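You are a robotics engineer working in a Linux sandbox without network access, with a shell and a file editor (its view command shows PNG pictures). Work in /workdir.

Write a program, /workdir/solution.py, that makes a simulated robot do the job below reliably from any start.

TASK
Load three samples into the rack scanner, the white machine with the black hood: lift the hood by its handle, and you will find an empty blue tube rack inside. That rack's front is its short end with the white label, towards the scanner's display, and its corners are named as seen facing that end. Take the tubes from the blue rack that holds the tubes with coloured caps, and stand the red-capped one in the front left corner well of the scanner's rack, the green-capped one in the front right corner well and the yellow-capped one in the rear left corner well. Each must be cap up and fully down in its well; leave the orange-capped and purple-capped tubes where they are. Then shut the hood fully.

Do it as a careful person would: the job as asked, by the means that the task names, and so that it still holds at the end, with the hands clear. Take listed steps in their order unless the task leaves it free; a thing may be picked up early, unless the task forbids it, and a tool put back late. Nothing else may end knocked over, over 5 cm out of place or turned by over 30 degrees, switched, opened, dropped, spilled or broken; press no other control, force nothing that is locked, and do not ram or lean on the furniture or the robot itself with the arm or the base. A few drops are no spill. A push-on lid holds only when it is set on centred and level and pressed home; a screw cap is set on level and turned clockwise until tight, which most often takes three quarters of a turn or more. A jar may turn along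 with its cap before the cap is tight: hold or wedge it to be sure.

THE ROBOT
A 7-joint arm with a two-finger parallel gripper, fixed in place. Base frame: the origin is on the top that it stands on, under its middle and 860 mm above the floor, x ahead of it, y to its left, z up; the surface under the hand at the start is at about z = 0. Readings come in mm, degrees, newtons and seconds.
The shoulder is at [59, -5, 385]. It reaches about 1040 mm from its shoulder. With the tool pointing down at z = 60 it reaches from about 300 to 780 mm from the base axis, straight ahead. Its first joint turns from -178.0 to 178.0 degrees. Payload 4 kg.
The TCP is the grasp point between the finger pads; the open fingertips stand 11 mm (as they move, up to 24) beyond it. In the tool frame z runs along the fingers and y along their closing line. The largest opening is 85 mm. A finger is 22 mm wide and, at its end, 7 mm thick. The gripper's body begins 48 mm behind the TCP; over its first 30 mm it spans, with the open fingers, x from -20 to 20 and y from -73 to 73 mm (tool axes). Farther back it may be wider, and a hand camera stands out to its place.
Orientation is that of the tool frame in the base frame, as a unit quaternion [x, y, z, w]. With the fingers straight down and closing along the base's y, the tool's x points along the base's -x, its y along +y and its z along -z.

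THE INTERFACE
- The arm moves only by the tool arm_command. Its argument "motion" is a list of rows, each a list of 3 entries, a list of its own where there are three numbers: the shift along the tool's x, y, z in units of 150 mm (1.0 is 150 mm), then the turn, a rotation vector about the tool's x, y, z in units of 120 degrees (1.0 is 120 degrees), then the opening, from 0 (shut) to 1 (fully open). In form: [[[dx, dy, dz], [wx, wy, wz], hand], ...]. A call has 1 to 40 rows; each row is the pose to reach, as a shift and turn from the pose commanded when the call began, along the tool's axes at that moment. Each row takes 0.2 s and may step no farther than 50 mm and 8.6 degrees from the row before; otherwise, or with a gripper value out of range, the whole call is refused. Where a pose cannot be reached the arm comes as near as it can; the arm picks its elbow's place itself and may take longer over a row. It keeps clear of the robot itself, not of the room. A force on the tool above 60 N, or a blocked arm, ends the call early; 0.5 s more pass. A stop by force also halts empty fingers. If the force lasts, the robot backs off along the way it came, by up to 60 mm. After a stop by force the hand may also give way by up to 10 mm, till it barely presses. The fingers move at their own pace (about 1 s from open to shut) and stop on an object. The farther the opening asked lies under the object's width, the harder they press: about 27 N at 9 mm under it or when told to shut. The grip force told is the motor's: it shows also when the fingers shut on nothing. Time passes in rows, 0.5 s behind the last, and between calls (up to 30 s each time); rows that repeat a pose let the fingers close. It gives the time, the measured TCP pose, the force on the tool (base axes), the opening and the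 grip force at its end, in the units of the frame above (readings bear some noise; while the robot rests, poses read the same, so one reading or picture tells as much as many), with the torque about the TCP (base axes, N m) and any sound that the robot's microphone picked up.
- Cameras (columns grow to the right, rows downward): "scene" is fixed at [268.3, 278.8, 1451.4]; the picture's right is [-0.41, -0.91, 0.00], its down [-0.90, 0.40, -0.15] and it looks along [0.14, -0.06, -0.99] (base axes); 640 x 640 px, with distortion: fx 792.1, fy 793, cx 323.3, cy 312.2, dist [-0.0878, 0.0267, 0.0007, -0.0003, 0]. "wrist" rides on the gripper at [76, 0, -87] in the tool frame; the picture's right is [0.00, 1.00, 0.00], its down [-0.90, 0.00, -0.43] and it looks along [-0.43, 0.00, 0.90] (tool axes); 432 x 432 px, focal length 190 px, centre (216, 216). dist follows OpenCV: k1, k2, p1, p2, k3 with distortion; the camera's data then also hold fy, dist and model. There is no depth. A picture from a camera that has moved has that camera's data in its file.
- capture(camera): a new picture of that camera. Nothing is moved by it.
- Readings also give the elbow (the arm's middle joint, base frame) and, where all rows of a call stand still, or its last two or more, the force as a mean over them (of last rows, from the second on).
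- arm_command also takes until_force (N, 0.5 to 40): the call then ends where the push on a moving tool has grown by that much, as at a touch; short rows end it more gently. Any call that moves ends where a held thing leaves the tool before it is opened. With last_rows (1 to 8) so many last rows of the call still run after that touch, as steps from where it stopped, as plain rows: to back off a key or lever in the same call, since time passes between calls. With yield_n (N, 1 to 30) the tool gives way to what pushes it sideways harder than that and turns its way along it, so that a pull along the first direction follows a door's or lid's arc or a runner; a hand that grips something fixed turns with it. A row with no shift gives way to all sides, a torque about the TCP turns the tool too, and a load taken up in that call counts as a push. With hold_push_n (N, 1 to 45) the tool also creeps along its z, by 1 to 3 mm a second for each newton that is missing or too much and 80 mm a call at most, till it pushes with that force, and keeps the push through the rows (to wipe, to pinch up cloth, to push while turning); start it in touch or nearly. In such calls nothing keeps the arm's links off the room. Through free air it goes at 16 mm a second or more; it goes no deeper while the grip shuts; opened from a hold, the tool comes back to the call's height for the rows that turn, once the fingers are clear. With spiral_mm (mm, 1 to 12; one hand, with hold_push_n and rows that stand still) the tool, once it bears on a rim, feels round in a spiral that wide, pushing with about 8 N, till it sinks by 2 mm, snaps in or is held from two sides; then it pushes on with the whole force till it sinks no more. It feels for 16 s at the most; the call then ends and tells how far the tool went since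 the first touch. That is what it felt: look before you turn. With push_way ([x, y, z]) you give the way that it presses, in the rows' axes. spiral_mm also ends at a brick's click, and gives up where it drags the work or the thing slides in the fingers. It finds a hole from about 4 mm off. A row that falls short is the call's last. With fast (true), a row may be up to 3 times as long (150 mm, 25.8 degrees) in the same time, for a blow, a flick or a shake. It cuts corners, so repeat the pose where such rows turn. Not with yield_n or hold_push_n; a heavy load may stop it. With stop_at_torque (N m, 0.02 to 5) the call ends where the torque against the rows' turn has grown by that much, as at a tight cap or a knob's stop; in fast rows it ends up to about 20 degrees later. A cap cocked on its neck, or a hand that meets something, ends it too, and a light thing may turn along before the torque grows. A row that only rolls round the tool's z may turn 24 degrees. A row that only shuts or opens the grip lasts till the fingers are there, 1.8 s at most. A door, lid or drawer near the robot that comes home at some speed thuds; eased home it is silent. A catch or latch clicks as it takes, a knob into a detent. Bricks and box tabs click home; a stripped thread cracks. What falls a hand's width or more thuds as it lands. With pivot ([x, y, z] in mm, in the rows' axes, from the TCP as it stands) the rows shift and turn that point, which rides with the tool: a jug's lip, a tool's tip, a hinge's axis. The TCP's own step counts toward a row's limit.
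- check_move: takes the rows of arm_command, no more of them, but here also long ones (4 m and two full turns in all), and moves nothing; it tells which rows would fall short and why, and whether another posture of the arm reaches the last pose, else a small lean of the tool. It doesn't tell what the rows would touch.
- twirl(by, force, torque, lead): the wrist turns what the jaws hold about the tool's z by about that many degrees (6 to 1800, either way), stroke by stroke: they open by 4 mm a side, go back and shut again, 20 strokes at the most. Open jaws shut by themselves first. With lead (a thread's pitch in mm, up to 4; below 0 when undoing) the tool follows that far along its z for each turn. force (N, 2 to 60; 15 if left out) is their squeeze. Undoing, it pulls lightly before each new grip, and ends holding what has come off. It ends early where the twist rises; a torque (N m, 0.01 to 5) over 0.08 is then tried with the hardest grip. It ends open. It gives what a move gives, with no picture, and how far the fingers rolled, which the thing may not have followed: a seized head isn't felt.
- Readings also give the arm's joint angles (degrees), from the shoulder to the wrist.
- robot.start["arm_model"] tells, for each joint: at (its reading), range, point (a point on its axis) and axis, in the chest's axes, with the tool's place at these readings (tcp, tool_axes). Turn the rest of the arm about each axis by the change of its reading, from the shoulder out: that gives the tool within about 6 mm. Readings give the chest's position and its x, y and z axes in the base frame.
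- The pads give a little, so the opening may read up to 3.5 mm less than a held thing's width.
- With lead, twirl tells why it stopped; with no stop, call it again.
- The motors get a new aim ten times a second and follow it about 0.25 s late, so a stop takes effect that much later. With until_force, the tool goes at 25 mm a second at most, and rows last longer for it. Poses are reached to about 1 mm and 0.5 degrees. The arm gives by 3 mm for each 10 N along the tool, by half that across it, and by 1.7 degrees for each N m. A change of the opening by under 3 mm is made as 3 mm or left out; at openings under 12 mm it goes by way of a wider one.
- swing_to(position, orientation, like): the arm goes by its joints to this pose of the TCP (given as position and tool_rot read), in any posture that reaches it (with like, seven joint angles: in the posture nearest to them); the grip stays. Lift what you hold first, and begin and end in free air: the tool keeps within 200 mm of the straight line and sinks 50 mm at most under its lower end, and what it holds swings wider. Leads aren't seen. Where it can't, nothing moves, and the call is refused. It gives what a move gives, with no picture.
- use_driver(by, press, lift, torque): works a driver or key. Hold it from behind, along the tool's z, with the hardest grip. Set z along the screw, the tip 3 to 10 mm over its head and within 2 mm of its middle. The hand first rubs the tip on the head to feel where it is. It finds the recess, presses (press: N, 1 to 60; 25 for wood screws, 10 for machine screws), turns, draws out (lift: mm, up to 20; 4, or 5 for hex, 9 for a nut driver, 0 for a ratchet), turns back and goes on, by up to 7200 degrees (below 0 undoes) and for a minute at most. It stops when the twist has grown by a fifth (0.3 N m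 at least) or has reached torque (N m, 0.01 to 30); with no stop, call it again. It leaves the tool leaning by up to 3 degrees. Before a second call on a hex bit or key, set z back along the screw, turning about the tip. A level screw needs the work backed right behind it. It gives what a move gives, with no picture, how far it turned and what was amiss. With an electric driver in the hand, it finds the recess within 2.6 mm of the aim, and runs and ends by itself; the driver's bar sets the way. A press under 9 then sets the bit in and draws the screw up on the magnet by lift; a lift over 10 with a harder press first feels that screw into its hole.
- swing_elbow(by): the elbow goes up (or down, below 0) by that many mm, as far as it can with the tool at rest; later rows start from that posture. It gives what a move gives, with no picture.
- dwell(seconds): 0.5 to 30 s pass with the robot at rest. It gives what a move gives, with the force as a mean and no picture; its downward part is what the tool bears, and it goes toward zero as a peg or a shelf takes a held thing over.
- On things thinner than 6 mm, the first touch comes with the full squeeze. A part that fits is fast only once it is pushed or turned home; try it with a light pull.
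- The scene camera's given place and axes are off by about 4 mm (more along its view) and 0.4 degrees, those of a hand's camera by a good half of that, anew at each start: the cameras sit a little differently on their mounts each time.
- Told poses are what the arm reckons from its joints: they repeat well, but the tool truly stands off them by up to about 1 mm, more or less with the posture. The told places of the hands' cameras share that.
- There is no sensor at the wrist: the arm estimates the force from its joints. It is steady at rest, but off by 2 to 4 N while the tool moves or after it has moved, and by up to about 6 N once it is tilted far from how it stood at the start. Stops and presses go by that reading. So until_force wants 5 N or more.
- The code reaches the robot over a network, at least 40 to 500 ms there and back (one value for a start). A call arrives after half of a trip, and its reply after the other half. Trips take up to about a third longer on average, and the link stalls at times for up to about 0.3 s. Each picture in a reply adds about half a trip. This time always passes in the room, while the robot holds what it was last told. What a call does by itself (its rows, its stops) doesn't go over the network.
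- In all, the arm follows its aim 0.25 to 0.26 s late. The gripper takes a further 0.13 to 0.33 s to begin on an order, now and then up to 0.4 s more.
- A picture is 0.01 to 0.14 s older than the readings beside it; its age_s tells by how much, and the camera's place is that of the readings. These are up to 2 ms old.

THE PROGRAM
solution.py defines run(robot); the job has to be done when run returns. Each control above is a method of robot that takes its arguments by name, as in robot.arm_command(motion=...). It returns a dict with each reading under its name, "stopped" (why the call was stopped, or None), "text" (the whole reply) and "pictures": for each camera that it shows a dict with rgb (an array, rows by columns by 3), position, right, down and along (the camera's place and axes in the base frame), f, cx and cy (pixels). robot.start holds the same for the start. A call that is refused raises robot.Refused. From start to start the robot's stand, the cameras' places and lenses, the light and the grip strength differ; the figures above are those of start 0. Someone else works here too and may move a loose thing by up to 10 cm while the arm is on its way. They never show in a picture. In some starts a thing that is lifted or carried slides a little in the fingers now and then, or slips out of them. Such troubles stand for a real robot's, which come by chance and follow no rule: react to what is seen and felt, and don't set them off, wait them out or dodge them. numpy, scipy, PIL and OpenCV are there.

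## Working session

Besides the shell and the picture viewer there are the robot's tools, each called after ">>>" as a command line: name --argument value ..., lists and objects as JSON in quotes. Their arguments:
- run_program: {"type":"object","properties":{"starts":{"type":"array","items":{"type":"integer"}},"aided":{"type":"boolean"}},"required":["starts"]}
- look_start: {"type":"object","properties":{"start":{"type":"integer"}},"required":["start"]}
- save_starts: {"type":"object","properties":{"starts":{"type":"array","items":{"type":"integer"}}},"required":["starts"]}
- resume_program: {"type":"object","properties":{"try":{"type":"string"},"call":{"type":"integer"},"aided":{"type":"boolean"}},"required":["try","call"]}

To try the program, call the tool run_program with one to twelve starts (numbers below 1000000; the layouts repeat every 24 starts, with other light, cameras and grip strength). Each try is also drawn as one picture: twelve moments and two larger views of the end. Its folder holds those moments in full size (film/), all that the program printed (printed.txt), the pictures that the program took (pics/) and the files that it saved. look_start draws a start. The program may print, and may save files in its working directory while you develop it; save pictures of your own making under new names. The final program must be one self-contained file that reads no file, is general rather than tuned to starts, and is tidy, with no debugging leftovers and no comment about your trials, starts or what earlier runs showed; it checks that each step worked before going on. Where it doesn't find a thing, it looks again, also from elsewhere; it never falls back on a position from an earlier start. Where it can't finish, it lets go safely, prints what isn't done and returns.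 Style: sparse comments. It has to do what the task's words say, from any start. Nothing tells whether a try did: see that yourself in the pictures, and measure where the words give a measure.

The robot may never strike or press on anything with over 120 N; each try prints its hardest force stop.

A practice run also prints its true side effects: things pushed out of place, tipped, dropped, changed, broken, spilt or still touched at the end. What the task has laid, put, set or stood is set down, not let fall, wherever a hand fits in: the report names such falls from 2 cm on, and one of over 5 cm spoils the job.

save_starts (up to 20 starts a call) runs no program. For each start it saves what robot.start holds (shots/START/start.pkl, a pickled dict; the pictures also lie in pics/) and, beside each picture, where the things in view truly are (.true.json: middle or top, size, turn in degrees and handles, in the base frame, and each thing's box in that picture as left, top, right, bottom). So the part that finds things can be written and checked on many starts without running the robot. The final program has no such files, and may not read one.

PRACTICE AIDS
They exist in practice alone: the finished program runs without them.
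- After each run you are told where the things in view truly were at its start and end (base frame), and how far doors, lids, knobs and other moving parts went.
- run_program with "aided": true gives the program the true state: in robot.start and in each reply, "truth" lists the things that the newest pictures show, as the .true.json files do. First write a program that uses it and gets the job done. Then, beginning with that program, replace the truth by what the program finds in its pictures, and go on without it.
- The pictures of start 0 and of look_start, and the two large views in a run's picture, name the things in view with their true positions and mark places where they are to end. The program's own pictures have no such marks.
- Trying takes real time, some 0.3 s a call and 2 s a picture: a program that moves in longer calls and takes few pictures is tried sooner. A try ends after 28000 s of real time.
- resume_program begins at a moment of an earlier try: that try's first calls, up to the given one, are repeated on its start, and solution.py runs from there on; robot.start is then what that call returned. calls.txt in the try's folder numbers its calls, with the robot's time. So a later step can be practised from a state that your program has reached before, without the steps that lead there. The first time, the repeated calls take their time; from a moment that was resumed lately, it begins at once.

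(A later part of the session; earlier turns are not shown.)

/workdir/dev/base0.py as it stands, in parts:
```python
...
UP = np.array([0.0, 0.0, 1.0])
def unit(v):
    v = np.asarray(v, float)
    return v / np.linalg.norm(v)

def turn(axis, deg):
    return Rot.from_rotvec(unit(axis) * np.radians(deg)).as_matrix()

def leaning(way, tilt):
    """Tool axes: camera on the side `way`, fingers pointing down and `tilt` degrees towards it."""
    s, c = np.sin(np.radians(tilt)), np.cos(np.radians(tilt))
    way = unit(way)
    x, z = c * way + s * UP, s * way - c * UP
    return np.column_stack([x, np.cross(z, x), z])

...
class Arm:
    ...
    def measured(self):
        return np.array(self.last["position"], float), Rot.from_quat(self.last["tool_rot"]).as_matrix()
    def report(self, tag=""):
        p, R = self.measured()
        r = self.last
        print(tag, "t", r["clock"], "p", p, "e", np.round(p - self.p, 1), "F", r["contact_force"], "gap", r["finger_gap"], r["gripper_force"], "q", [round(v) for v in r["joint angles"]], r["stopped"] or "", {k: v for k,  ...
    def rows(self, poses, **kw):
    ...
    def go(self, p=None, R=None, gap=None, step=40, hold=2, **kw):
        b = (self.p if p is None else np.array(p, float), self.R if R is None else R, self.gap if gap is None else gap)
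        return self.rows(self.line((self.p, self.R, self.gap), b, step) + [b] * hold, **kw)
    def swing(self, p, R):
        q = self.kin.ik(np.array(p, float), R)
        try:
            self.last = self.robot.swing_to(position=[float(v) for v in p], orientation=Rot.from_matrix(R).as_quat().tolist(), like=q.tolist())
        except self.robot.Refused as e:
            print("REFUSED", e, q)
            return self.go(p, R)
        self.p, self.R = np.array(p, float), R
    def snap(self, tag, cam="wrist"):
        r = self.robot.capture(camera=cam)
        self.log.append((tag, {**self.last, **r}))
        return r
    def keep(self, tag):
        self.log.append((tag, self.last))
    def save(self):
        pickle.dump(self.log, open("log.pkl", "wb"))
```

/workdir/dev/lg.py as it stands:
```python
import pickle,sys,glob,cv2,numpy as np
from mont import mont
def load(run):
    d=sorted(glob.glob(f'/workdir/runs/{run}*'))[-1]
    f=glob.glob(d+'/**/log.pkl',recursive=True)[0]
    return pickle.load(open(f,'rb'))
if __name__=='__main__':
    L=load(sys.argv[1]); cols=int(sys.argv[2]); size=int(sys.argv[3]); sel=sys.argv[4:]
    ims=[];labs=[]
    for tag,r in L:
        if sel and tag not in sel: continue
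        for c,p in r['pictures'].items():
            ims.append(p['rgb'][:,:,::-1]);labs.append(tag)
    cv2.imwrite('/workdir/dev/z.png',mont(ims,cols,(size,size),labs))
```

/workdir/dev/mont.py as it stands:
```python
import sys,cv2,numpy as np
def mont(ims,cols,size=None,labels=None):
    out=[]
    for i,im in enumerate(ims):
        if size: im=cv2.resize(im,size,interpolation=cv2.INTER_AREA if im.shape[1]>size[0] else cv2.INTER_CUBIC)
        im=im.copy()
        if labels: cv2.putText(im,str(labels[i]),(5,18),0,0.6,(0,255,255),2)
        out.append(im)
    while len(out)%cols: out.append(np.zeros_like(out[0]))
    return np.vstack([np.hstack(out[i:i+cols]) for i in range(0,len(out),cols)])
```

```bash
cd /workdir; grep -v '^STOP\|^above' runs/006_start4/printed.txt | sed 's/: the force on.*//; s/empty rack well//g; s/None, //g; s/\.0\b//g' | head -48 | cut -c1-900; cd dev; python3 lg.py 006 4 432 h_at h_open h_rel in_hi scene in_mid in_lo deep
```

```text
swing t 6.3 p [ -5.9 704.  233.7] e [-0.  -0.2 -0.3] F [1.1, 0.1, 0.6] gap 85.1 0 q [101, 50, 1, 65, 17, 48, -19]  
at t 10.7 p [ 13.4 745.2 122.5] e [-0.3 -0.  -0.5] F [1.2, 0.1, -0.1] gap 20 0 q [99, 64, 1, 58, 17, 41, -18]  
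grip t 12.3 p [ 14.7 745.4 122.7] e [ 1.   0.2 -0.3] F [3.1, 1.3, -0.2] gap 8.1 45.3 q [99, 64, 1, 58, 18, 41, -17]  
arc0 t 14.7 p [ 36.6 745.2 186.7] e [ 0.5 -0.  -0.9] F [2.1, 1.3, -3.6] gap 8.1 44.5 q [94, 58, -3, 57, 16, 46, -12]  
arc20 t 17.2 p [ 79.3 745.1 240.8] e [ 0.  -0.1  0. ] F [1.1, -1.8, -3.2] gap 8.1 44.9 q [88, 54, -6, 55, 14, 51, -6]  
arc40 t 19.8 p [137.7 745.4 277.2] e [-0.4  0.2  1.1] F [-0.3, -0.8, -0.2] gap 8.1 45.3 q [82, 53, -9, 50, 11, 57, 1]  
arc60 t 22.3 p [205.6 745.1 290.2] e [ 0.2 -0.1  0.8] F [-1.5, 0.7, 3.3] gap 8.1 44.9 q [74, 55, -11, 44, 9, 61, 8]  
arc80 t 24.7 p [269.4 745.1 280.7] e [-0.6 -0.1  0.6] F [-1.4, 2.2, 0] gap 8.1 44.9 q [68, 59, -13, 37, 7, 65, 15]  
[('scanner hood', [256, 750, 162], 98.9, None)]
rel t 26.1 p [270.1 745.2 280.1] e [ 0.1 -0.   0. ] F [0.7, 0.6, -0.5] gap 20 0 q [68, 60, -14, 36, 6, 66, 15]  
back t 27.5 p [269.7 728.1 327. ] e [-0.2 -0.  -0.1] F [0.5, 0.7, -1.5] gap 20 0.1 q [67, 56, -14, 37, 6, 69, 15]  
[('scanner hood', [258, 750, 162], 100, None)]
[{'name': 'scanner hood', 'centre': [258, 750, 162], 'handles': [[273, 750, 266]], 'moves': 'turns', 'axis': [0, 1, 0], 'pivot': [210, 750, 80], 'now': 100, 'shut_open': [0, 100]}, {'name': ' a1', 'top': [71, 781, 76], 'size': [8, 8], 'yaw': -90}, {'name': ' a12', 'top': [170, 781, 76], 'size': [8, 8], 'yaw': -90}, {'name': ' h1', 'top': [71, 718, 76], 'size': [8, 8], 'yaw': -90}, {'name': 'empty tube rack', 'centre': [120, 750, 87], 'size': [86, 128, 25], 'yaw': -90, 'tilt': 0, 'foot_top_z': [74, 99]}, {'name': 'rack scanner', 'centre': [120, 750, 43], 'size': [150, 220, 85], 'yaw': -90, 'tilt': 0, 'foot_top_z': [0, 85]}, {'name': 'rack scanner cord', 'centre': [334, 730, 9], 'corners': [[418, 731, 28], [418, 731, 28], [233, 710, 20], [233, 710, 20]], 'top_z':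 42}, {'name': 'rack scanner plug', 'centre': [428, 730, 72], 'size': [36, 40, 43], 'yaw': -90, 'tilt': 90, 'foot_top_z': [52, 92
swing t 44.4 p [250.6 351.5 160. ] e [0.1 0.  0. ] F [0.7, 1.1, -0.1] gap 85.1 0 q [50, 35, 0, 114, -26, 36, 121]  
go t 46.4 p [254.2 349.   77.8] e [-0.3 -0.2  0.4] F [-0.3, 0.3, 0.1] gap 23.7 0.1 q [47, 47, -4, 115, -30, 24, 128]  
down t 48.3 p [254.3 349.2  54.3] e [-0.2  0.  -0.1] F [0.6, 1, 1.5] gap 23.7 0.1 q [46, 50, -6, 114, -30, 21, 130]  
grip t 50 p [254.4 349.2  54.4] e [-0.1  0.   0. ] F [0.6, 1, 1.6] gap 8.5 44.6 q [46, 50, -6, 114, -30, 21, 130]  
lift t 52 p [254.5 349.1  89.4] e [-0.  -0.1  0. ] F [0.5, 0.2, -1.7] gap 8.5 44.7 q [47, 45, -4, 115, -28, 26, 127]  
ins (0, 0) t 68.4 p [ 68.4 777.3 128.7] e [-0.1  0.   0.3] F [0.7, 0.3, 1.3] gap 8.5 44.8 q [92, 73, 0, 32, 8, 62, -30]  
[('red capped tube', [70, 781, 95], 0, -174), (' a1', [70, 781, 76], -90), (' a12', [169, 781, 76], -90), (' h1', [71, 718, 76], -90)]
ins (1, 0) t 72.9 p [ 68.1 779.  151.6] e [0. 0. 0.] F [0.9, 0.1, 1.5] gap 8.5 45.4 q [92, 72, 0, 30, 8, 65, -29] stopped in row 4
[('red capped tube', [70, 783, 118], 0, -174), (' a1', [70, 781, 76], -90), (' a12', [169, 781, 76], -90), (' h1', [71, 718, 76], -90)]
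ins (0, 1) t 78.3 p [ 68.2 777.  128.7] e [ 0.7 -0.3  0.3] F [-0.1, 0, 1.5] gap 8.5 45 q [92, 73, 0, 33, 8, 61, -30]  
[('red capped tube', [70, 781, 95], 0, -174), (' a1', [70, 780, 76], -89), (' a12', [169, 781, 76], -89), (' h1', [71, 717, 76], -89)]
ins (-1, 0) t 83 p [ 69.3 776.5 151.7] e [0. 0. 0.] F [0.4, -0.3, 1.2] gap 8.5 44.9 q [92, 71, 0, 32, 8, 64, -29] stopped in row 4
[('red capped tube', [71, 780, 118], 0, -174), (' a1', [70, 780, 76], -89), (' a12', [169, 781, 76], -89), (' h1', [71, 717, 76], -89)]
ins (0, -1) t 88.4 p [ 69.1 776.4 128.5] e [-0.4 -0.9  0.1] F [0.6, 0.8, 0.2] gap 8.5 44.8 q [92, 72, 0, 33, 8, 61, -30]  
[('red capped tube', [71, 780, 95], 0, -174), (' a1', [71, 780, 76], -90), (' a12', [170, 781, 76], -90), (' h1', [71, 717, 76], -90)]
ins (1.7, 0) t 93 p [ 68.7 778.6 151.5] e [0. 0. 0.] F [0.4, 0.4, 1.8] gap 8.5 44.9 q [92, 72, 0, 31, 8, 64, -29] stopped in row 4
[('red capped tube', [70, 782, 118], 0, -173), (' a1', [71, 780, 76], -90), (' a12', [170, 781, 76], -90), (' h1', [71, 717, 76], -90)]
ins (0, 1.7) t 97.2 p [ 66.5 778.3 151.5] e [0. 0. 0.] F [0.5, -0.2, 1.9] gap 8.5 44.5 q [92, 72, 0, 31, 8, 64, -30] stopped in row 5
[('red capped tube', [68, 782, 118], 0, -173), (' a1', [71, 781, 76], -90), (' a12', [170, 781, 76], -90), (' h1', [71, 718, 76], -90)]
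ins (-1.7, 0) t 101 p [ 68.6 774.5 151.6] e [0. 0. 0.] F [0, -0.4, 0.8] gap 8.5 45 q [92, 71, 0, 33, 8, 63, -30] stopped in row 3
[('red capped tube', [70, 778, 118], 0, -173), (' a1', [71, 781, 76], -90), (' a12', [170, 781, 76], -90), (' h1', [71, 718, 76], -90)]
ins (0, -1.7) t 105.2 p [ 70.3 777.8 151.6] e [0. 0. 0.] F [-0.9, -0.2, 1.9] gap 8.5 45 q [92, 71, 0, 31, 8, 64, -29] stopped in row 5
[('red capped tube', [72, 781, 118], 0, -173), (' a1', [71, 781, 76], -90), (' a12', [170, 781, 76], -90), (' h1', [71, 718, 76], -90)]
ins (2.5, 0) t 109.2 p [ 68.8 779.1 151.6] e [0. 0. 0.] F [-0.1, -0.2, 1.3] gap 8.5 44.6 q [92, 72, 0, 30, 8, 65, -29] stopped in row 4
[('red capped tube', [70, 783, 118], 0, -173), (' a1', [71, 781, 76], -90), (' a12', [170, 781, 76], -90), (' h1', [71, 718, 76], -90)]
ins (0, 2.5) t 113.3 p [ 65.6 778.1 151.6] e [0. 0. 0.] F [2, -0.1, 1.1] gap 8.5 44.9 q [92, 72, 0, 31, 8, 64, -30] stopped in row 4
[('red capped tube', [67, 782, 118], 0, -173), (' a1', [71, 781, 76], -90), (' a12', [170, 781, 76], -90), (' h1', [71, 718, 76], -90)]
ins (0, 0) t 118.8 p [ 68.8 776.7 128.6] e [ 0.3 -0.6  0.2] F [1, -0.5, 1.4] gap 8.5 44.6 q [92, 72, 0, 33, 8, 61, -30]  
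[('red capped tube', [71, 780, 95], 0, -173), (' a1', [71, 780, 76], -90), (' a12', [170, 781, 76], -90), (' h1', [71, 717, 76], -90)]
deep t 123.5 p [ 68.7 776.7 128.7] e [0. 0. 0.] F [0.2, -0.2, 2] gap 8.5 44.6 q [92, 73, 0, 33, 8, 62, -30] stopped in row 12
clock: 123.5
position: [68.7, 776.7, 128.7]
tool_rot: [0.836, 0.533, 0.109, -0.07]
contact_force: [0.2, -0.2, 2]
ft_torque: [0.01, 0.11, 0.11]
```

View /workdir/dev/z.png

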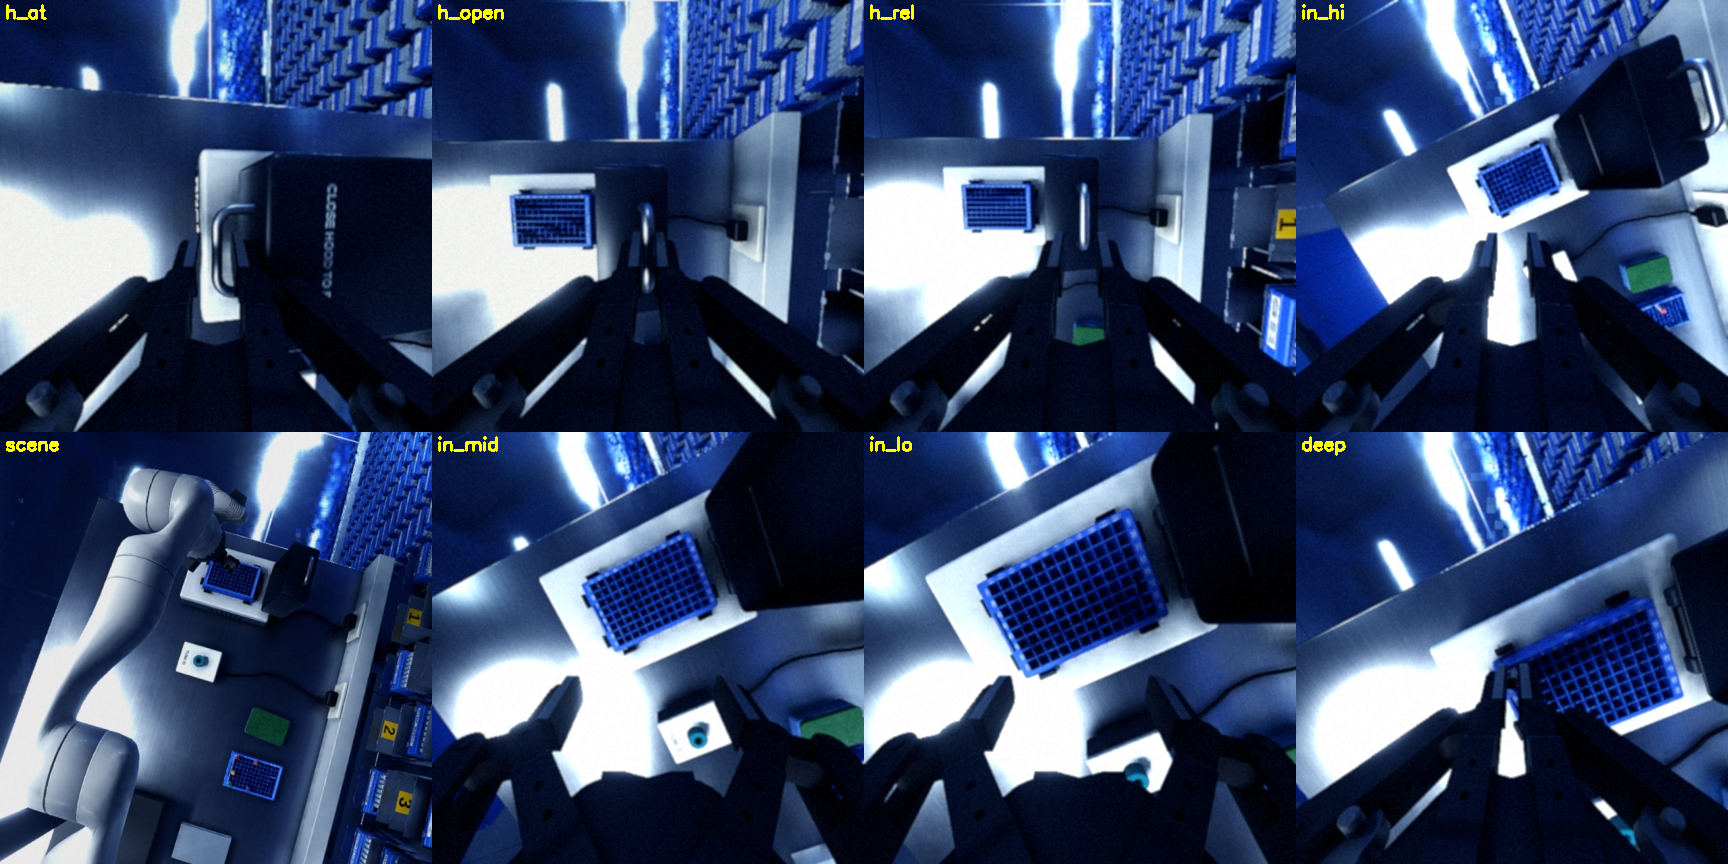

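```bash
cd /workdir/dev; cat > e4.py <<'E'

def run(robot):
    import builtins
    out = open("out.txt", "w")
    def pr(*a): builtins.print(*a, file=out, flush=True)
    globals()["print"] = pr
    A = Arm(robot)
    h = [t for t in robot.start["truth"] if t["name"] == "scanner hood"][0]
    ax = unit(h["axis"]); piv = np.array(h["pivot"]); piv[2] = 0; fw = np.cross(UP, ax)
    W = lambda a, f, z: piv + a * ax + f * fw + z * UP
    A.keep("start")
    def hp(al, back=0):
        R = turn(ax, -10 + 0.1 * al) @ leaning(ax, 20)
        bar = W(0, 0, 80) + turn(ax, al) @ (194 * fw + 30 * UP)
        return bar - (14 + back) * R[:, 2], R
    def true(name):
        t = [t for t in A.log[-1][1]["truth"] if t["name"] == name]
        return t[0] if t else None
    def held(c, tag):
        A.snap(tag + c)
        t = true(c + " capped tube")
        p, R = A.measured()
        pr("HELD", tag, c, A.last["finger_gap"], t and (np.round(R.T @ (t["centre"] - p), 1), t["tilt"], t["centre"]))
    def rolls(tag, aim, R, d):
        for a in (0, 90, -90):
            A.go(aim - d * R[:, 2], R @ turn(UP, a)); A.report("roll"); A.snap("%s%d" % (tag, a))
    try:
        R = leaning(ax, 15)
        A.swing(W(0, 170, 110) - 140 * R[:, 2], R)
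        rolls("scan", W(0, 170, 110), R, 140)
        A.go(*hp(0, 100), gap=20, hold=0)
        A.go(*hp(0, 30), gap=20)
        A.go(*hp(0), until_force=8); A.report("at")
        A.go(gap=0, hold=0); A.report("grip")
        A.rows([(*hp(a), 0) for a in list(np.linspace(0, 99, 34)[1:]) + [99] * 2]); A.report("arc")
        A.go(gap=20, hold=0); A.report("rel")
        A.go(*hp(99, 50)); A.report("back")
        A.go(W(-50, 120, 320), R)
        rolls("in", W(0, 120, 99), R, 110)
        R = leaning(turn(UP, -25) @ ax, 15)
        A.go(W(-100, 170, 190), R); A.snap("in_mid"); A.snap("scene", "scene")
        A.go(W(-55, 115, 150)); A.snap("in_lo")
        A.go(W(-120, 140, 220))
        R1 = leaning(turn(UP, 60) @ ax, 15)
        for c, well in (("red", (31.5, 139.5)), ("green", (-31.5, 139.5)), ("yellow", (31.5, 40.5))):
            A.swing(W(-430, -90, 110) - 65 * unit(R1[:, 0] * [1, 1, 0]), R1); A.report("swing")
            A.snap("src" + c); pr(true("order rack"))
            for _ in range(3):
                t = np.array(true(c + " capped tube")["centre"]) * [1, 1, 0]
                A.go(t + 65 * UP - 18 * R1[:, 2], gap=24, hold=4); A.report("go")
                A.snap("pre" + c); pr(true("order rack"))
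                if true(c + " capped tube") is None:
                    A.go(A.p + 100 * UP, gap=85); A.snap("again")
                elif np.linalg.norm(t - np.array(true(c + " capped tube")["centre"]) * [1, 1, 0]) < 2:
                    break
            A.go(t + 36 * UP - 18 * R1[:, 2], until_force=8); A.report("down")
            A.go(gap=0, hold=0); A.report("grip")
            A.go(A.p + 35 * UP, step=8); A.report("lift"); held(c, "lift")
            A.go(A.p + 100 * UP); A.report("up")
            A.swing(W(-55, 115, 185), R); A.report("swing"); held(c, "over")
            if A.last["finger_gap"] < 4:
                A.snap("scene", "scene"); pr(true(c + " capped tube"))
                continue
            w = W(*well, 0) - 18 * R[:, 2]
            A.go(w + 165 * UP)
            A.go(w + 140 * UP, step=8); A.report("above")
            if c == "red":
                for _ in range(3):
                    A.go(hold=2); A.report("wait")
            for _ in range(3):
                e = (w - A.measured()[0]) * [1, 1, 0]
                if np.linalg.norm(e) < 0.2: break
                A.go(A.p + e); pr("corr", np.round(e, 1)); A.report("corr")
            held(c, "above")
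            A.go(A.p - 32 * UP, step=3, until_force=6); A.report("ins"); pr("rel", np.round(A.measured()[0] - w, 1))
            A.go(gap=20, hold=0)
            A.go(A.p + 50 * UP)
            A.go(W(-55, 115, 185)); A.snap("done" + c); pr(true(c + " capped tube"))
        A.go(W(-50, 120, 330))
        A.go(*hp(100, 45)); A.snap("handle")
        A.go(*hp(100), until_force=8); A.report("at")
        A.go(gap=0, hold=0); A.report("grip")
        A.rows([(*hp(a), 0) for a in list(np.linspace(100, 4, 33)[1:]) + [2.5, 1.5, 0.7, 0, 0, 0]]); A.report("arc")
        A.go(gap=20, hold=0); A.report("rel")
        A.go(*hp(0, 100))
        R = leaning(ax, 15)
        A.go(W(0, 170, 110) - 140 * R[:, 2], R); A.snap("end")
    finally:
        A.save()
E
cat base0.py e4.py > ../solution.py
```

```text
(no output)
```

>>> run_program --starts '[0,1,2,3,4,5,6,7]' --aided true

```text
start 0: the program ran to its end; ended at 212 s after 93 calls; force stops 0; side effects: none; picture: runs/007_start0/film.png
truly, at the start (base frame, mm): scanner hood middle [581.0, 338.0, 113.0], turned to -0.0 degrees (shut 0.0, open 100.0); stock rack middle [799.0, -69.0, 494.0], turned -135.0 degrees; stored tube middle [742.0, -57.0, 233.0], turned 90.0 degrees; stored tube middle [749.0, -51.0, 233.0], turned -45.0 degrees; stored tube middle [755.0, -45.0, 233.0], turned -180.0 degrees; stored tube middle [761.0, -38.0, 233.0], turned 45.0 degrees; stored tube middle [768.0, -32.0, 233.0], turned -90.0 degrees; stored tube middle [774.0, -25.0, 233.0], turned 135.0 degrees; stock rack middle [713.0, -156.0, 494.0], turned -135.0 degrees; stored tube middle [780.0, -19.0, 233.0], turned 0.0 degrees; sample rack middle [713.0, -156.0, 366.0], turned -135.0 degrees; stored tube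 middle [787.0, -13.0, 233.0], turned -135.0 degrees; stock rack middle [799.0, -71.0, 553.0], turned -135.0 degrees; stock rack middle [713.0, -156.0, 553.0], turned -135.0 degrees; stock rack middle [886.0, 16.0, 494.0], turned -135.0 degrees; sample rack middle [885.0, 15.0, 366.0], turned -135.0 degrees
truly, at the end (base frame, mm): scanner hood middle [581.0, 338.0, 113.0], turned to -0.0 degrees (shut 0.0, open 100.0); green capped tube middle [547.0, 236.0, 4.0], turned -105.0 degrees; rack scanner middle [580.0, 340.0, 43.0], turned -135.0 degrees; tube reader middle [417.0, 205.0, 31.0], turned -135.0 degrees; rack scanner cord middle [717.0, 174.0, 9.0]; tube reader cord middle [562.0, 73.0, 7.0]; rack scanner plug middle [784.0, 108.0, 72.0], turned -135.0 degrees; window sponge middle [488.0, -7.0, 16.0]
truly, parts that move: scanner hood turns from 0 (shut) to 100 (open) degrees: -0 at the start, -0 to 100 on the way, -0 at the end; scan key slides from 0 (shut) to 2 (open) mm: -0 at the start, -0 to -0 on the way, -0 at the end; clear key slides from 0 (shut) to 2 (open) mm: -0 at the start, -0 to -0 on the way, -0 at the end

start 1: the program ran to its end; ended at 233 s after 103 calls; force stops 0; side effects: none; picture: runs/007_start1/film.png
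truly, at the start (base frame, mm): scanner hood middle [750.0, -122.0, 113.0], turned to -0.0 degrees (shut 0.0, open 100.0); yellow capped tube middle [315.0, -251.0, 21.0], turned 180.0 degrees; green capped tube middle [288.0, -251.0, 21.0], turned 180.0 degrees; tube reader middle [540.0, -100.0, 31.0], turned 180.0 degrees
truly, at the end (base frame, mm): scanner hood middle [750.0, -122.0, 113.0], turned to -0.0 degrees (shut 0.0, open 100.0); rack scanner middle [750.0, -120.0, 43.0], turned 180.0 degrees; tube reader middle [540.0, -100.0, 31.0], turned 180.0 degrees; rack scanner cord middle [730.0, -334.0, 9.0]; tube reader cord middle [549.0, -296.0, 7.0]; rack scanner plug middle [730.0, -428.0, 72.0], turned 180.0 degrees; window sponge middle [440.0, -300.0, 16.0]
truly, parts that move: scanner hood turns from 0 (shut) to 100 (open) degrees: -0 at the start, -0 to 100 on the way, -0 at the end; scan key slides from 0 (shut) to 2 (open) mm: -0 at the start, -0 to -0 on the way, -0 at the end; clear key slides from 0 (shut) to 2 (open) mm: -0 at the start, -0 to -0 on the way, -0 at the end

start 2: the program ran to its end; ended at 205 s after 93 calls; force stops 0; side effects: vial yellow on the floor; vial yellow/cap on the floor; picture: runs/007_start2/film.png
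truly, at the start (base frame, mm): scanner hood middle [616.0, 374.0, 113.0], turned to -0.0 degrees (shut 0.0, open 100.0); red capped tube middle [426.0, 1.0, 21.0], turned -135.0 degrees; yellow capped tube middle [400.0, -25.0, 21.0], turned -135.0 degrees; green capped tube middle [381.0, -44.0, 21.0], turned -135.0 degrees; empty rack well h1 top [558.0, 388.0, 76.0], turned -135.0 degrees; stored tube middle [566.0, -235.0, 376.0], turned -135.0 degrees; stored tube middle [528.0, -273.0, 376.0], turned -45.0 degrees; stored tube middle [528.0, -286.0, 376.0], turned 135.0 degrees; stock rack middle [578.0, -293.0, 494.0], turned -135.0 degrees; sample rack middle [578.0, -292.0, 366.0], turned -135.0 degrees; sample tube middle [553.0, -247.0, 233.0], turned -135.0 degrees; sample tube middle [547.0, -254.0, 233.0], turned -135.0 degrees; sample tube middle [560.0, -241.0, 233.0], turned -135.0 degrees; sample tube middle [541.0, -260.0, 233.0], turned -135.0 degrees; sample tube middle [566.0, -234.0, 233.0], turned -135.0 degrees; sample tube middle [534.0, -266.0, 233.0], turned -135.0 degrees
truly, at the end (base frame, mm): scanner hood middle [616.0, 374.0, 113.0], turned to -0.0 degrees (shut 0.0, open 100.0); red capped tube middle [555.0, 218.0, 19.0], turned 177.0 degrees; rack scanner middle [615.0, 375.0, 43.0], turned -135.0 degrees; tube cap middle [555.0, 218.0, 40.0], turned 177.0 degrees; tube reader middle [453.0, 241.0, 31.0], turned -135.0 degrees; rack scanner cord middle [752.0, 210.0, 9.0]; tube reader cord middle [598.0, 108.0, 7.0]; rack scanner plug middle [819.0, 143.0, 72.0], turned -135.0 degrees; window sponge middle [523.0, 28.0, 16.0]
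truly, parts that move: scanner hood turns from 0 (shut) to 100 (open) degrees: -0 at the start, -0 to 100 on the way, -0 at the end; scan key slides from 0 (shut) to 2 (open) mm: -0 at the start, -0 to -0 on the way, -0 at the end; clear key slides from 0 (shut) to 2 (open) mm: -0 at the start, -0 to -0 on the way, -0 at the end

start 3: the program ran to its end; ended at 215 s after 104 calls; force stops 0; side effects: none; picture: runs/007_start3/film.png
truly, at the start (base frame, mm): scanner hood middle [581.0, 338.0, 113.0], turned to -0.0 degrees (shut 0.0, open 100.0); red capped tube middle [390.0, -35.0, 21.0], turned -135.0 degrees; yellow capped tube middle [365.0, -60.0, 21.0], turned -135.0 degrees; green capped tube middle [346.0, -79.0, 21.0], turned -135.0 degrees; tube reader middle [417.0, 205.0, 31.0], turned -135.0 degrees
truly, at the end (base frame, mm): scanner hood middle [581.0, 338.0, 113.0], turned to -0.0 degrees (shut 0.0, open 100.0); rack scanner middle [580.0, 340.0, 43.0], turned -135.0 degrees; tube reader middle [417.0, 205.0, 31.0], turned -135.0 degrees; rack scanner cord middle [717.0, 174.0, 9.0]; tube reader cord middle [562.0, 73.0, 7.0]; rack scanner plug middle [784.0, 108.0, 72.0], turned -135.0 degrees; window sponge middle [488.0, -7.0, 16.0]
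truly, parts that move: scanner hood turns from 0 (shut) to 100 (open) degrees: -0 at the start, -0 to 100 on the way, -0 at the end; scan key slides from 0 (shut) to 2 (open) mm: -0 at the start, -0 to -0 on the way, -0 at the end; clear key slides from 0 (shut) to 2 (open) mm: -0 at the start, -0 to -0 on the way, -0 at the end

start 4: the program ran to its end; ended at 206 s after 106 calls; force stops 0; side effects: none; picture: runs/007_start4/film.png
truly, at the start (base frame, mm): scanner hood middle [122.0, 750.0, 113.0], turned to -0.0 degrees (shut 0.0, open 100.0); empty rack well h1 top [71.0, 718.0, 76.0], turned -90.0 degrees; tube cap middle [251.0, 351.0, 42.0], turned -90.0 degrees; tube cap middle [251.0, 315.0, 42.0], turned -90.0 degrees; tube cap middle [251.0, 288.0, 42.0], turned -90.0 degrees; tube reader middle [100.0, 540.0, 31.0], turned -90.0 degrees
truly, at the end (base frame, mm): scanner hood middle [122.0, 750.0, 113.0], turned to -0.0 degrees (shut 0.0, open 100.0); rack scanner middle [120.0, 750.0, 43.0], turned -90.0 degrees; tube reader middle [100.0, 540.0, 31.0], turned -90.0 degrees; rack scanner cord middle [334.0, 730.0, 9.0]; tube reader cord middle [296.0, 549.0, 7.0]; rack scanner plug middle [428.0, 730.0, 72.0], turned -90.0 degrees; window sponge middle [300.0, 440.0, 16.0]
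truly, parts that move: scanner hood turns from 0 (shut) to 100 (open) degrees: -0 at the start, -0 to 100 on the way, -0 at the end; scan key slides from 0 (shut) to 2 (open) mm: -0 at the start, -0 to -0 on the way, -0 at the end; clear key slides from 0 (shut) to 2 (open) mm: -0 at the start, -0 to -0 on the way, -0 at the end

start 5: the program ran to its end; ended at 240 s after 106 calls; force stops 0; side effects: none; picture: runs/007_start5/film.png
truly, at the start (base frame, mm): scanner hood middle [616.0, 374.0, 113.0], turned to -0.0 degrees (shut 0.0, open 100.0); empty rack well h1 top [558.0, 388.0, 76.0], turned -135.0 degrees; stored tube middle [553.0, -247.0, 376.0], turned 135.0 degrees; stored tube middle [559.0, -241.0, 376.0], turned 0.0 degrees; stored tube middle [566.0, -235.0, 376.0], turned -135.0 degrees; stock rack middle [578.0, -293.0, 494.0], turned -135.0 degrees; stock rack middle [492.0, -378.0, 494.0], turned -135.0 degrees; sample rack middle [578.0, -292.0, 366.0], turned -135.0 degrees; stock rack middle [664.0, -206.0, 494.0], turned -135.0 degrees; stored tube middle [480.0, -320.0, 233.0], turned -135.0 degrees; stored tube middle [473.0, -326.0, 233.0], turned 0.0 degrees; stored tube middle [467.0, -332.0, 233.0], turned 135.0 degrees; sample tube middle [566.0, -234.0, 233.0], turned -135.0 degrees; stored tube middle [460.0, -339.0, 233.0], turned -90.0 degrees; stored tube middle [486.0, -326.0, 233.0], turned -90.0 degrees; stored tube middle [454.0, -345.0, 233.0], turned 45.0 degrees
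truly, at the end (base frame, mm): scanner hood middle [616.0, 374.0, 113.0], turned to -0.0 degrees (shut 0.0, open 100.0); rack scanner middle [615.0, 375.0, 43.0], turned -135.0 degrees; tube reader middle [453.0, 241.0, 31.0], turned -135.0 degrees; rack scanner cord middle [752.0, 210.0, 9.0]; tube reader cord middle [598.0, 108.0, 7.0]; rack scanner plug middle [819.0, 143.0, 72.0], turned -135.0 degrees; window sponge middle [523.0, 28.0, 16.0]
truly, parts that move: scanner hood turns from 0 (shut) to 100 (open) degrees: -0 at the start, -0 to 100 on the way, -0 at the end; scan key slides from 0 (shut) to 2 (open) mm: -0 at the start, -0 to -0 on the way, -0 at the end; clear key slides from 0 (shut) to 2 (open) mm: -0 at the start, -0 to -0 on the way, -0 at the end

start 6: the program ran to its end; ended at 201 s after 93 calls; force stops 0; side effects: none; picture: runs/007_start6/film.png
truly, at the start (base frame, mm): scanner hood middle [581.0, 338.0, 113.0], turned to -0.0 degrees (shut 0.0, open 100.0); yellow capped tube middle [365.0, -60.0, 21.0], turned -135.0 degrees; green capped tube middle [346.0, -79.0, 21.0], turned -135.0 degrees; tube reader middle [417.0, 205.0, 31.0], turned -135.0 degrees
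truly, at the end (base frame, mm): scanner hood middle [581.0, 338.0, 113.0], turned to -0.0 degrees (shut 0.0, open 100.0); red capped tube middle [390.0, -35.0, 21.0], turned -122.0 degrees; rack scanner middle [580.0, 339.0, 43.0], turned -135.0 degrees; tube reader middle [417.0, 205.0, 31.0], turned -135.0 degrees; rack scanner cord middle [717.0, 174.0, 9.0]; tube reader cord middle [562.0, 73.0, 7.0]; rack scanner plug middle [784.0, 107.0, 72.0], turned -135.0 degrees; window sponge middle [488.0, -7.0, 16.0]
truly, parts that move: scanner hood turns from 0 (shut) to 100 (open) degrees: -0 at the start, -0 to 100 on the way, -0 at the end; scan key slides from 0 (shut) to 2 (open) mm: -0 at the start, -0 to -0 on the way, -0 at the end; clear key slides from 0 (shut) to 2 (open) mm: -0 at the start, -0 to -0 on the way, -0 at the end

start 7: the program ran to its end; ended at 215 s after 106 calls; force stops 0; side effects: none; picture: runs/007_start7/film.png
truly, at the start (base frame, mm): scanner hood middle [121.0, 750.0, 113.0], turned to -0.0 degrees (shut 0.0, open 100.0); stored tube middle [516.0, 284.0, 376.0], turned -90.0 degrees; stored tube middle [516.0, 275.0, 376.0], turned 45.0 degrees; stored tube middle [516.0, 266.0, 376.0], turned 180.0 degrees; stored tube middle [516.0, 257.0, 376.0], turned -45.0 degrees; stored tube middle [516.0, 248.0, 376.0], turned 90.0 degrees; stored tube middle [516.0, 239.0, 376.0], turned -135.0 degrees; stored tube middle [516.0, 230.0, 376.0], turned 0.0 degrees; stored tube middle [525.0, 221.0, 376.0], turned 180.0 degrees; stock rack middle [565.0, 374.0, 494.0], turned -90.0 degrees; sample rack middle [565.0, 253.0, 366.0], turned -90.0 degrees; stock rack middle [566.0, 374.0, 553.0], turned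 -90.0 degrees; stored tube middle [515.0, 462.0, 376.0], turned 135.0 degrees; stored tube middle [515.0, 471.0, 376.0], turned 0.0 degrees; stored tube middle [515.0, 480.0, 376.0], turned -135.0 degrees; stored tube middle [515.0, 489.0, 376.0], turned 90.0 degrees
truly, at the end (base frame, mm): scanner hood middle [122.0, 750.0, 113.0], turned to -0.0 degrees (shut 0.0, open 100.0); rack scanner middle [120.0, 750.0, 43.0], turned -90.0 degrees; tube reader middle [100.0, 540.0, 31.0], turned -90.0 degrees; rack scanner cord middle [334.0, 730.0, 9.0]; tube reader cord middle [296.0, 549.0, 7.0]; rack scanner plug middle [428.0, 730.0, 72.0], turned -90.0 degrees; window sponge middle [300.0, 440.0, 16.0]
truly, parts that move: scanner hood turns from 0 (shut) to 100 (open) degrees: -0 at the start, -0 to 100 on the way, -0 at the end; scan key slides from 0 (shut) to 2 (open) mm: -0 at the start, -0 to -0 on the way, -0 at the end; clear key slides from 0 (shut) to 2 (open) mm: -0 at the start, -0 to -0 on the way, -0 at the end
```

```bash
cd /workdir; for i in 0 1 2 3 4 5 6 7; do echo == $i; grep '^HELD\|^STOP\|^REF\|^rel \[' runs/007_start$i/out.txt | grep -v 'changed by as much' | sed 's/array//g; s/\.0\b//g; s/  */ /g; s/HELD //; s/{.*//' | cut -c1-260 | tr '\n' '|'; echo; grep -o "order rack', 'centre': [^]]*]" runs/007_start$i/out.txt | cut -d: -f2 | uniq | tr '\n' ' '; echo; done; grep '^above\|^wait\|^corr\|^ins' runs/007_start4/out.txt | cut -c1-80 | head -22
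```

```text
== 0
lift red 8.4 (([-3.7, -0.9, 32.6]), 0, [389, -35, 56])|over red 8.4 (([-4.2, 0.8, 33. ]), 0, [527, 319, 152])|above red 8.1 (([-4.1, 0.9, 33. ]), 1, [567, 396, 125])|rel [ 0. 0.2 110.2]|lift green 8.4 (([-3.2, -0.7, 32.2]), 0, [344, -80, 56])|over green 0 (([-24.7, -3.7, 176.5]), 89, [547, 236, 4])|lift yellow 8.4 (([-3.9, -1.1, 32.2]), 0, [362, -60, 56])|over yellow 8.4 (([-5.4, 0.8, 32.3]), 0, [526, 319, 152])|above yellow 8.4 (([-5.1, 0.6, 32.3]), 0, [636, 326, 125])|rel [ 0.2 0.4 109.9]|
 [403.0, -92.0, 13.0]  [402.0, -92.0, 13.0]  [401.0, -92.0, 13.0] 
== 1
lift red 8.6 (([-3. , -0.1, 32.8]), 0, [351, -250, 56])|over red 8.6 (([-4.8, -0.5, 32.8]), 0, [699, -96, 152])|above red 8.6 (([-4.1, -0.3, 32.7]), 0, [781, -70, 125])|rel [ 0.3 -0.4 110.4]|lift green 8.6 (([-3.4, 0.1, 32.2]), 0, [288, -251, 56])|over green 8.2 (([-4.9, -0.7, 32.8]), 1, [699, -96, 152])|above green 8.2 (([-4.6, -0.2, 32.3]), 1, [718, -70, 125])|rel [ 0.000e+00 -1.000e-01 1.333e+02]|lift yellow 8.6 (([-3.8, 0.4, 33.2]), 1, [315, -251, 55])|over yellow 8.2 (([-5. , -0.9, 33.2]), 1, [699, -96, 152])|above yellow 8.2 (([-5.1, 0.1, 32.4]), 1, [780, -169, 125])|rel [ 1.000e-01 -1.000e-01 1.334e+02]|
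 [320.0, -300.0, 13.0] 
== 2
lift red 8.4 (([-3.5, 0. , 31.9]), 1, [426, 1, 57])|over red 0 (([-46. , 4.6, 152.5]), 0, [555, 218, 19])|lift green 8.4 (([-3.8, -0.1, 32.6]), 0, [381, -44, 56])|over green 7.7 (([-4.8, 1.6, 33.2]), 0, [563, 353, 152])|above green 7.7 (([-4.9, 1.4, 32.3]), 0, [557, 386, 125])|rel [ -0.4 0.7 133.6]|lift yellow 8.4 (([-3.5, 0.3, 32.2]), 0, [400, -25, 56])|over yellow 8.4 (([-3.9, 1.3, 33.4]), 1, [563, 354, 152])|above yellow 8.4 (([-5.3, 1.9, 32.9]), 1, [672, 360, 124])|rel [-6.000e-01 1.000e-01 1.333e+02]|
 [438.0, -56.0, 13.0] 
== 3
lift red 8.4 (([-3. , 0.3, 32.6]), 1, [390, -34, 56])|over red 8.4 (([-3.3, -0.2, 32.5]), 2, [527, 320, 153])|above red 8.4 (([-4.3, -0.5, 31.6]), 2, [566, 398, 126])|rel [ -0.2 0.5 109.6]|lift green 8.4 (([-3.8, 0.5, 31.7]), 0, [346, -79, 57])|over green 8.4 (([-4.6, -0.4, 31.7]), 0, [526, 320, 153])|above green 8.4 (([-4.6, 0.2, 31.3]), 0, [521, 352, 126])|rel [3.000e-01 1.000e-01 1.325e+02]|lift yellow 8.4 (([-3.6, -0.3, 32.6]), 0, [365, -60, 56])|over yellow 8 (([-3.9, 0.3, 32.5]), 0, [527, 320, 153])|above yellow 8 (([-3.8, -0.4, 32.3]), 0, [637, 327, 125])|rel [3.000e-01 1.000e-01 1.096e+02]|
 [403.0, -92.0, 13.0] 
== 4
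lift red 8.5 (([-3. , -0.4, 32.7]), 0, [250, 351, 56])|over red 8.5 (([-3.6, -0.3, 33.6]), 0, [97, 700, 152])|above red 8.5 (([-3.4, -0.1, 32.6]), 0, [70, 782, 125])|rel [-1.000e-01 -1.000e-01 1.104e+02]|lift green 8.5 (([-3.1, -0.5, 32.7]), 0, [250, 288, 56])|over green 8.5 (([-4. , 0.2, 32.8]), 0, [97, 699, 152])|above green 8.5 (([-3.6, -0.8, 32.5]), 0, [70, 718, 125])|rel [ -0.3 -0.5 133.3]|lift yellow 8.5 (([-3.2, -0. , 32.8]), 0, [250, 315, 56])|over yellow 8.5 (([-4. , 0.5, 32.7]), 0, [97, 699, 152])|above yellow 8.5 (([-4.1, -0.1, 32.2]), 0, [169, 782, 125])|rel [ 0.2 0.6 133.2]|
 [300.0, 320.0, 13.0] 
== 5
lift red 8.4 (([-3.5, 0. , 32.4]), 0, [426, 1, 56])|over red 8.4 (([-4.9, 0.5, 32.5]), 0, [562, 354, 152])|above red 8.4 (([-4.3, 0. , 32.6]), 0, [602, 431, 125])|rel [ 3.0e-01 -1.0e-01 1.1e+02]|lift green 8.4 (([-3.2, 0.3, 32.6]), 1, [381, -43, 56])|over green 8.4 (([-3.4, 0.2, 32.7]), 0, [563, 355, 152])|above green 8.4 (([-4.3, 0.3, 32. ]), 0, [558, 387, 125])|rel [ 0.7 0.8 110. ]|lift yellow 8.4 (([-4.2, 0.1, 32.6]), 1, [400, -24, 56])|over yellow 8.4 (([-5.5, 0.1, 32.4]), 0, [562, 354, 152])|above yellow 8.4 (([-5.3, -0.5, 32.5]), 0, [671, 362, 125])|rel [ 0.2 0.2 110. ]|
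 [438.0, -56.0, 13.0]  [438.0, -57.0, 13.0]  [438.0, -56.0, 13.0] 
== 6
STOP t 76.7 p [391.4 -39.6 88.2] e [ 0.2 -0.1 -0.2] F [-0.1, -0.1, -0.1] gap 0 27.4 q [-22, 44, -6, 121, -21, 25, 142] stopped in row 6: the held thing left the tool; the commanded pose is now the measured one |lift red 0 (([-12.6, -0.1, 66.2]), 0, [390, -35, 21])|over red 0 None|lift green 8.4 (([-4. , 0.5, 32.3]), 0, [346, -79, 56])|over green 8 (([-4.1, 0.1, 31.9]), 1, [527, 320, 153])|above green 8 (([-3.9, 0.3, 31.7]), 1, [522, 352, 126])|rel [ -0.2 0.5 109.7]|lift yellow 8.4 (([-4.4, -0.2, 31.9]), 0, [365, -61, 56])|over yellow 8.4 (([-3.8, -0.2, 32.5]), 0, [527, 320, 153])|above yellow 8.4 (([-3.6, 0.5, 32.2]), 0, [637, 326, 125])|rel [ -0.3 0.8 109.6]|
 [403.0, -92.0, 13.0] 
== 7
lift red 8.4 (([-5.1, -0.8, 32.7]), 1, [250, 351, 56])|over red 8.4 (([-4.6, 1.3, 32.6]), 1, [98, 698, 152])|above red 8.4 (([-4.2, 1. , 33.1]), 0, [71, 781, 124])|rel [ -0.5 0.9 110.6]|lift green 8.4 (([-4.3, -0.8, 32.4]), 1, [250, 287, 56])|over green 8.4 (([-4.1, 2.2, 32.8]), 0, [99, 698, 152])|above green 8.4 (([-4.7, 1.5, 32.3]), 0, [71, 717, 125])|rel [ 2.000e-01 -1.000e-01 1.103e+02]|lift yellow 8.4 (([-4.3, -0.8, 32.4]), 1, [249, 313, 56])|over yellow 8.4 (([-4.3, 2.2, 33.4]), 1, [99, 698, 152])|above yellow 8.4 (([-4. , 2.2, 33.3]), 0, [171, 781, 124])|rel [1.000e-01 0.000e+00 1.337e+02]|
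 [300.0, 320.0, 13.0]  [299.0, 319.0, 13.0] 
above t 86.3 p [ 68.3 777.3 157.7] e [-0.2  0.   0.3] F [-0.3, -0.3, 0.0] gap 8.
wait t 87.6 p [ 68.3 777.2 157.7] e [-0.2 -0.1  0.3] F [-0.3, -0.5, 0.2] gap 8.5
wait t 88.8 p [ 68.3 777.2 157.7] e [-0.2 -0.1  0.3] F [-0.3, -0.3, 0.1] gap 8.5
wait t 90.0 p [ 68.3 777.2 157.7] e [-0.2 -0.1  0.3] F [-0.3, -0.4, 0.1] gap 8.5
corr [ 0.2  0.1 -0. ]
corr t 91.3 p [ 69.2 777.6 157.7] e [0.4 0.2 0.3] F [-0.9, -0.3, 0.0] gap 8.5 44
corr [-0.7 -0.3 -0. ]
corr t 92.5 p [ 68.  777.4 157.6] e [-0.1  0.4  0.2] F [-0.1, -0.3, -0.2] gap 8.
corr [ 0.5 -0.1 -0. ]
corr t 93.7 p [ 68.  777.3 157.4] e [-0.6  0.4  0. ] F [-0.1, -0.1, -0.2] gap 8.
ins t 97.1 p [ 68.4 777.2 127.8] e [-0.2  0.3  2.4] F [0.6, -0.2, 3.2] gap 8.5 4
above t 132.8 p [ 68.1 714.2 157.2] e [-0.4 -0.1 -0.2] F [0.8, 0.7, 1.0] gap 8.5
corr [ 0.4  0.1 -0. ]
corr t 134.1 p [ 68.9 714.6 157.4] e [-0.1  0.2  0. ] F [0.3, 0.1, 0.3] gap 8.5 
corr [-0.4 -0.3 -0. ]
corr t 135.3 p [ 68.9 714.6 157.5] e [0.3 0.6 0.1] F [0.3, 0.2, 0.3] gap 8.5 45.
corr [-0.4 -0.3 -0. ]
corr t 136.5 p [ 68.5 713.2 157.3] e [ 0.3 -0.5 -0.1] F [0.6, 0.9, 0.3] gap 8.5 
ins t 138.3 p [ 68.2 713.8 150.7] e [0. 0. 0.] F [-0.5, 0.2, 1.1] gap 8.5 44.4 q
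above t 173.6 p [167.6 777.  157.5] e [ 0.1 -0.3  0.1] F [-0.1, 1.4, 1.5] gap 8.
corr [-0.1  0.3 -0. ]
corr t 174.8 p [167.7 777.1 157.6] e [ 0.2 -0.5  0.2] F [-0.1, 1.4, 1.6] gap 8.5
```

```bash
cd /workdir; for i in 0 2 6; do grep '^grip\|^lift\|^up\|^swing' runs/007_start$i/out.txt | grep -B3 'left the tool' | cut -c1-100; echo; done; cd dev; python3 - <<'E'
from lg import *
ims=[];labs=[]
for r,t in (('007_start0','overgreen'),('007_start2','overred'),('007_start1','donered'),('007_start3','handle')):
    L=load(r); i=[a for a,_ in L].index(t)
    ims.append(L[i][1]['pictures']['wrist']['rgb'][:,:,::-1]);labs.append(t)
for i in range(8):
    L=dict(load('007_start%d'%i))
    for t in ('liftyellow','overyellow','aboveyellow'):
        im=L[t]['pictures']['wrist']['rgb'][215:287,180:252,::-1]
        ims.append((255*(im/255.)**0.6).astype(np.uint8))
b=ims[4:]
b=b[0::3]+b[1::3]+b[2::3]
cv2.imwrite('z.png',np.vstack([mont(ims[:4],4,None,labs),mont(b,8,(216,216))]))
E
```

```text
grip t 128.9 p [345.8 -84.6  53.3] e [-0.4 -0.1 -0.1] F [1.8, 0.0, 1.8] gap 8.4 26.7 q [-33, 49, -7,
lift t 131.1 p [346.  -85.   87.9] e [-0.2 -0.5 -0.5] F [2.2, 0.5, -0.5] gap 8.4 27.2 q [-32, 43, -6
up t 133.4 p [346.2 -84.7 188.3] e [-0.  -0.2 -0.1] F [2.0, 0.0, -0.6] gap 8.4 26.8 q [-29, 27, -2, 
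swing t 140.7 p [530.2 220.5 180.8] e [  7.4 -97.9  -4.2] F [1.3, -0.1, -0.2] gap 0.0 21.3 q [20, 36

grip t 80.8 p [427.4  -3.8  53.2] e [ 0.2 -0.3 -0.2] F [-3.0, -2.2, 1.6] gap 8.4 43.8 q [-17, 50, -7
lift t 83.1 p [427.3  -3.7  88.7] e [ 0.1 -0.2  0.3] F [-1.0, -1.3, -0.4] gap 8.4 43.9 q [-16, 45, -
up t 85.3 p [427.4  -3.8 188.2] e [ 0.2 -0.3 -0.2] F [-1.1, -1.3, -0.4] gap 8.4 43.5 q [-13, 31, -2,
swing t 91.6 p [555.8 224.6 178.2] e [  -3.  -128.8   -6.8] F [-2.3, -1.2, 0.5] gap 0.0 35.3 q [17, 

grip t 26.5 p [501.5 410.4 122.9] e [ 0.7 -1.  -0.1] F [3.1, -4.3, 2.8] gap 8.0 34.8 q [55, 48, 12, 
swing t 68.5 p [ 419.6 -153.9  110.2] e [0.2 0.6 0.2] F [1.4, -0.3, 0.1] gap 20.1 0.0 q [-32, 44, -1
grip t 75.1 p [391.4 -39.7  53.3] e [ 0.2 -0.2 -0.1] F [1.6, -1.0, 0.8] gap 8.4 35.2 q [-24, 49, -7,
lift t 76.7 p [391.4 -39.6  88.2] e [0. 0. 0.] F [-0.1, -0.1, -0.1] gap 0.0 27.4 q [-22, 44, -6, 121
```

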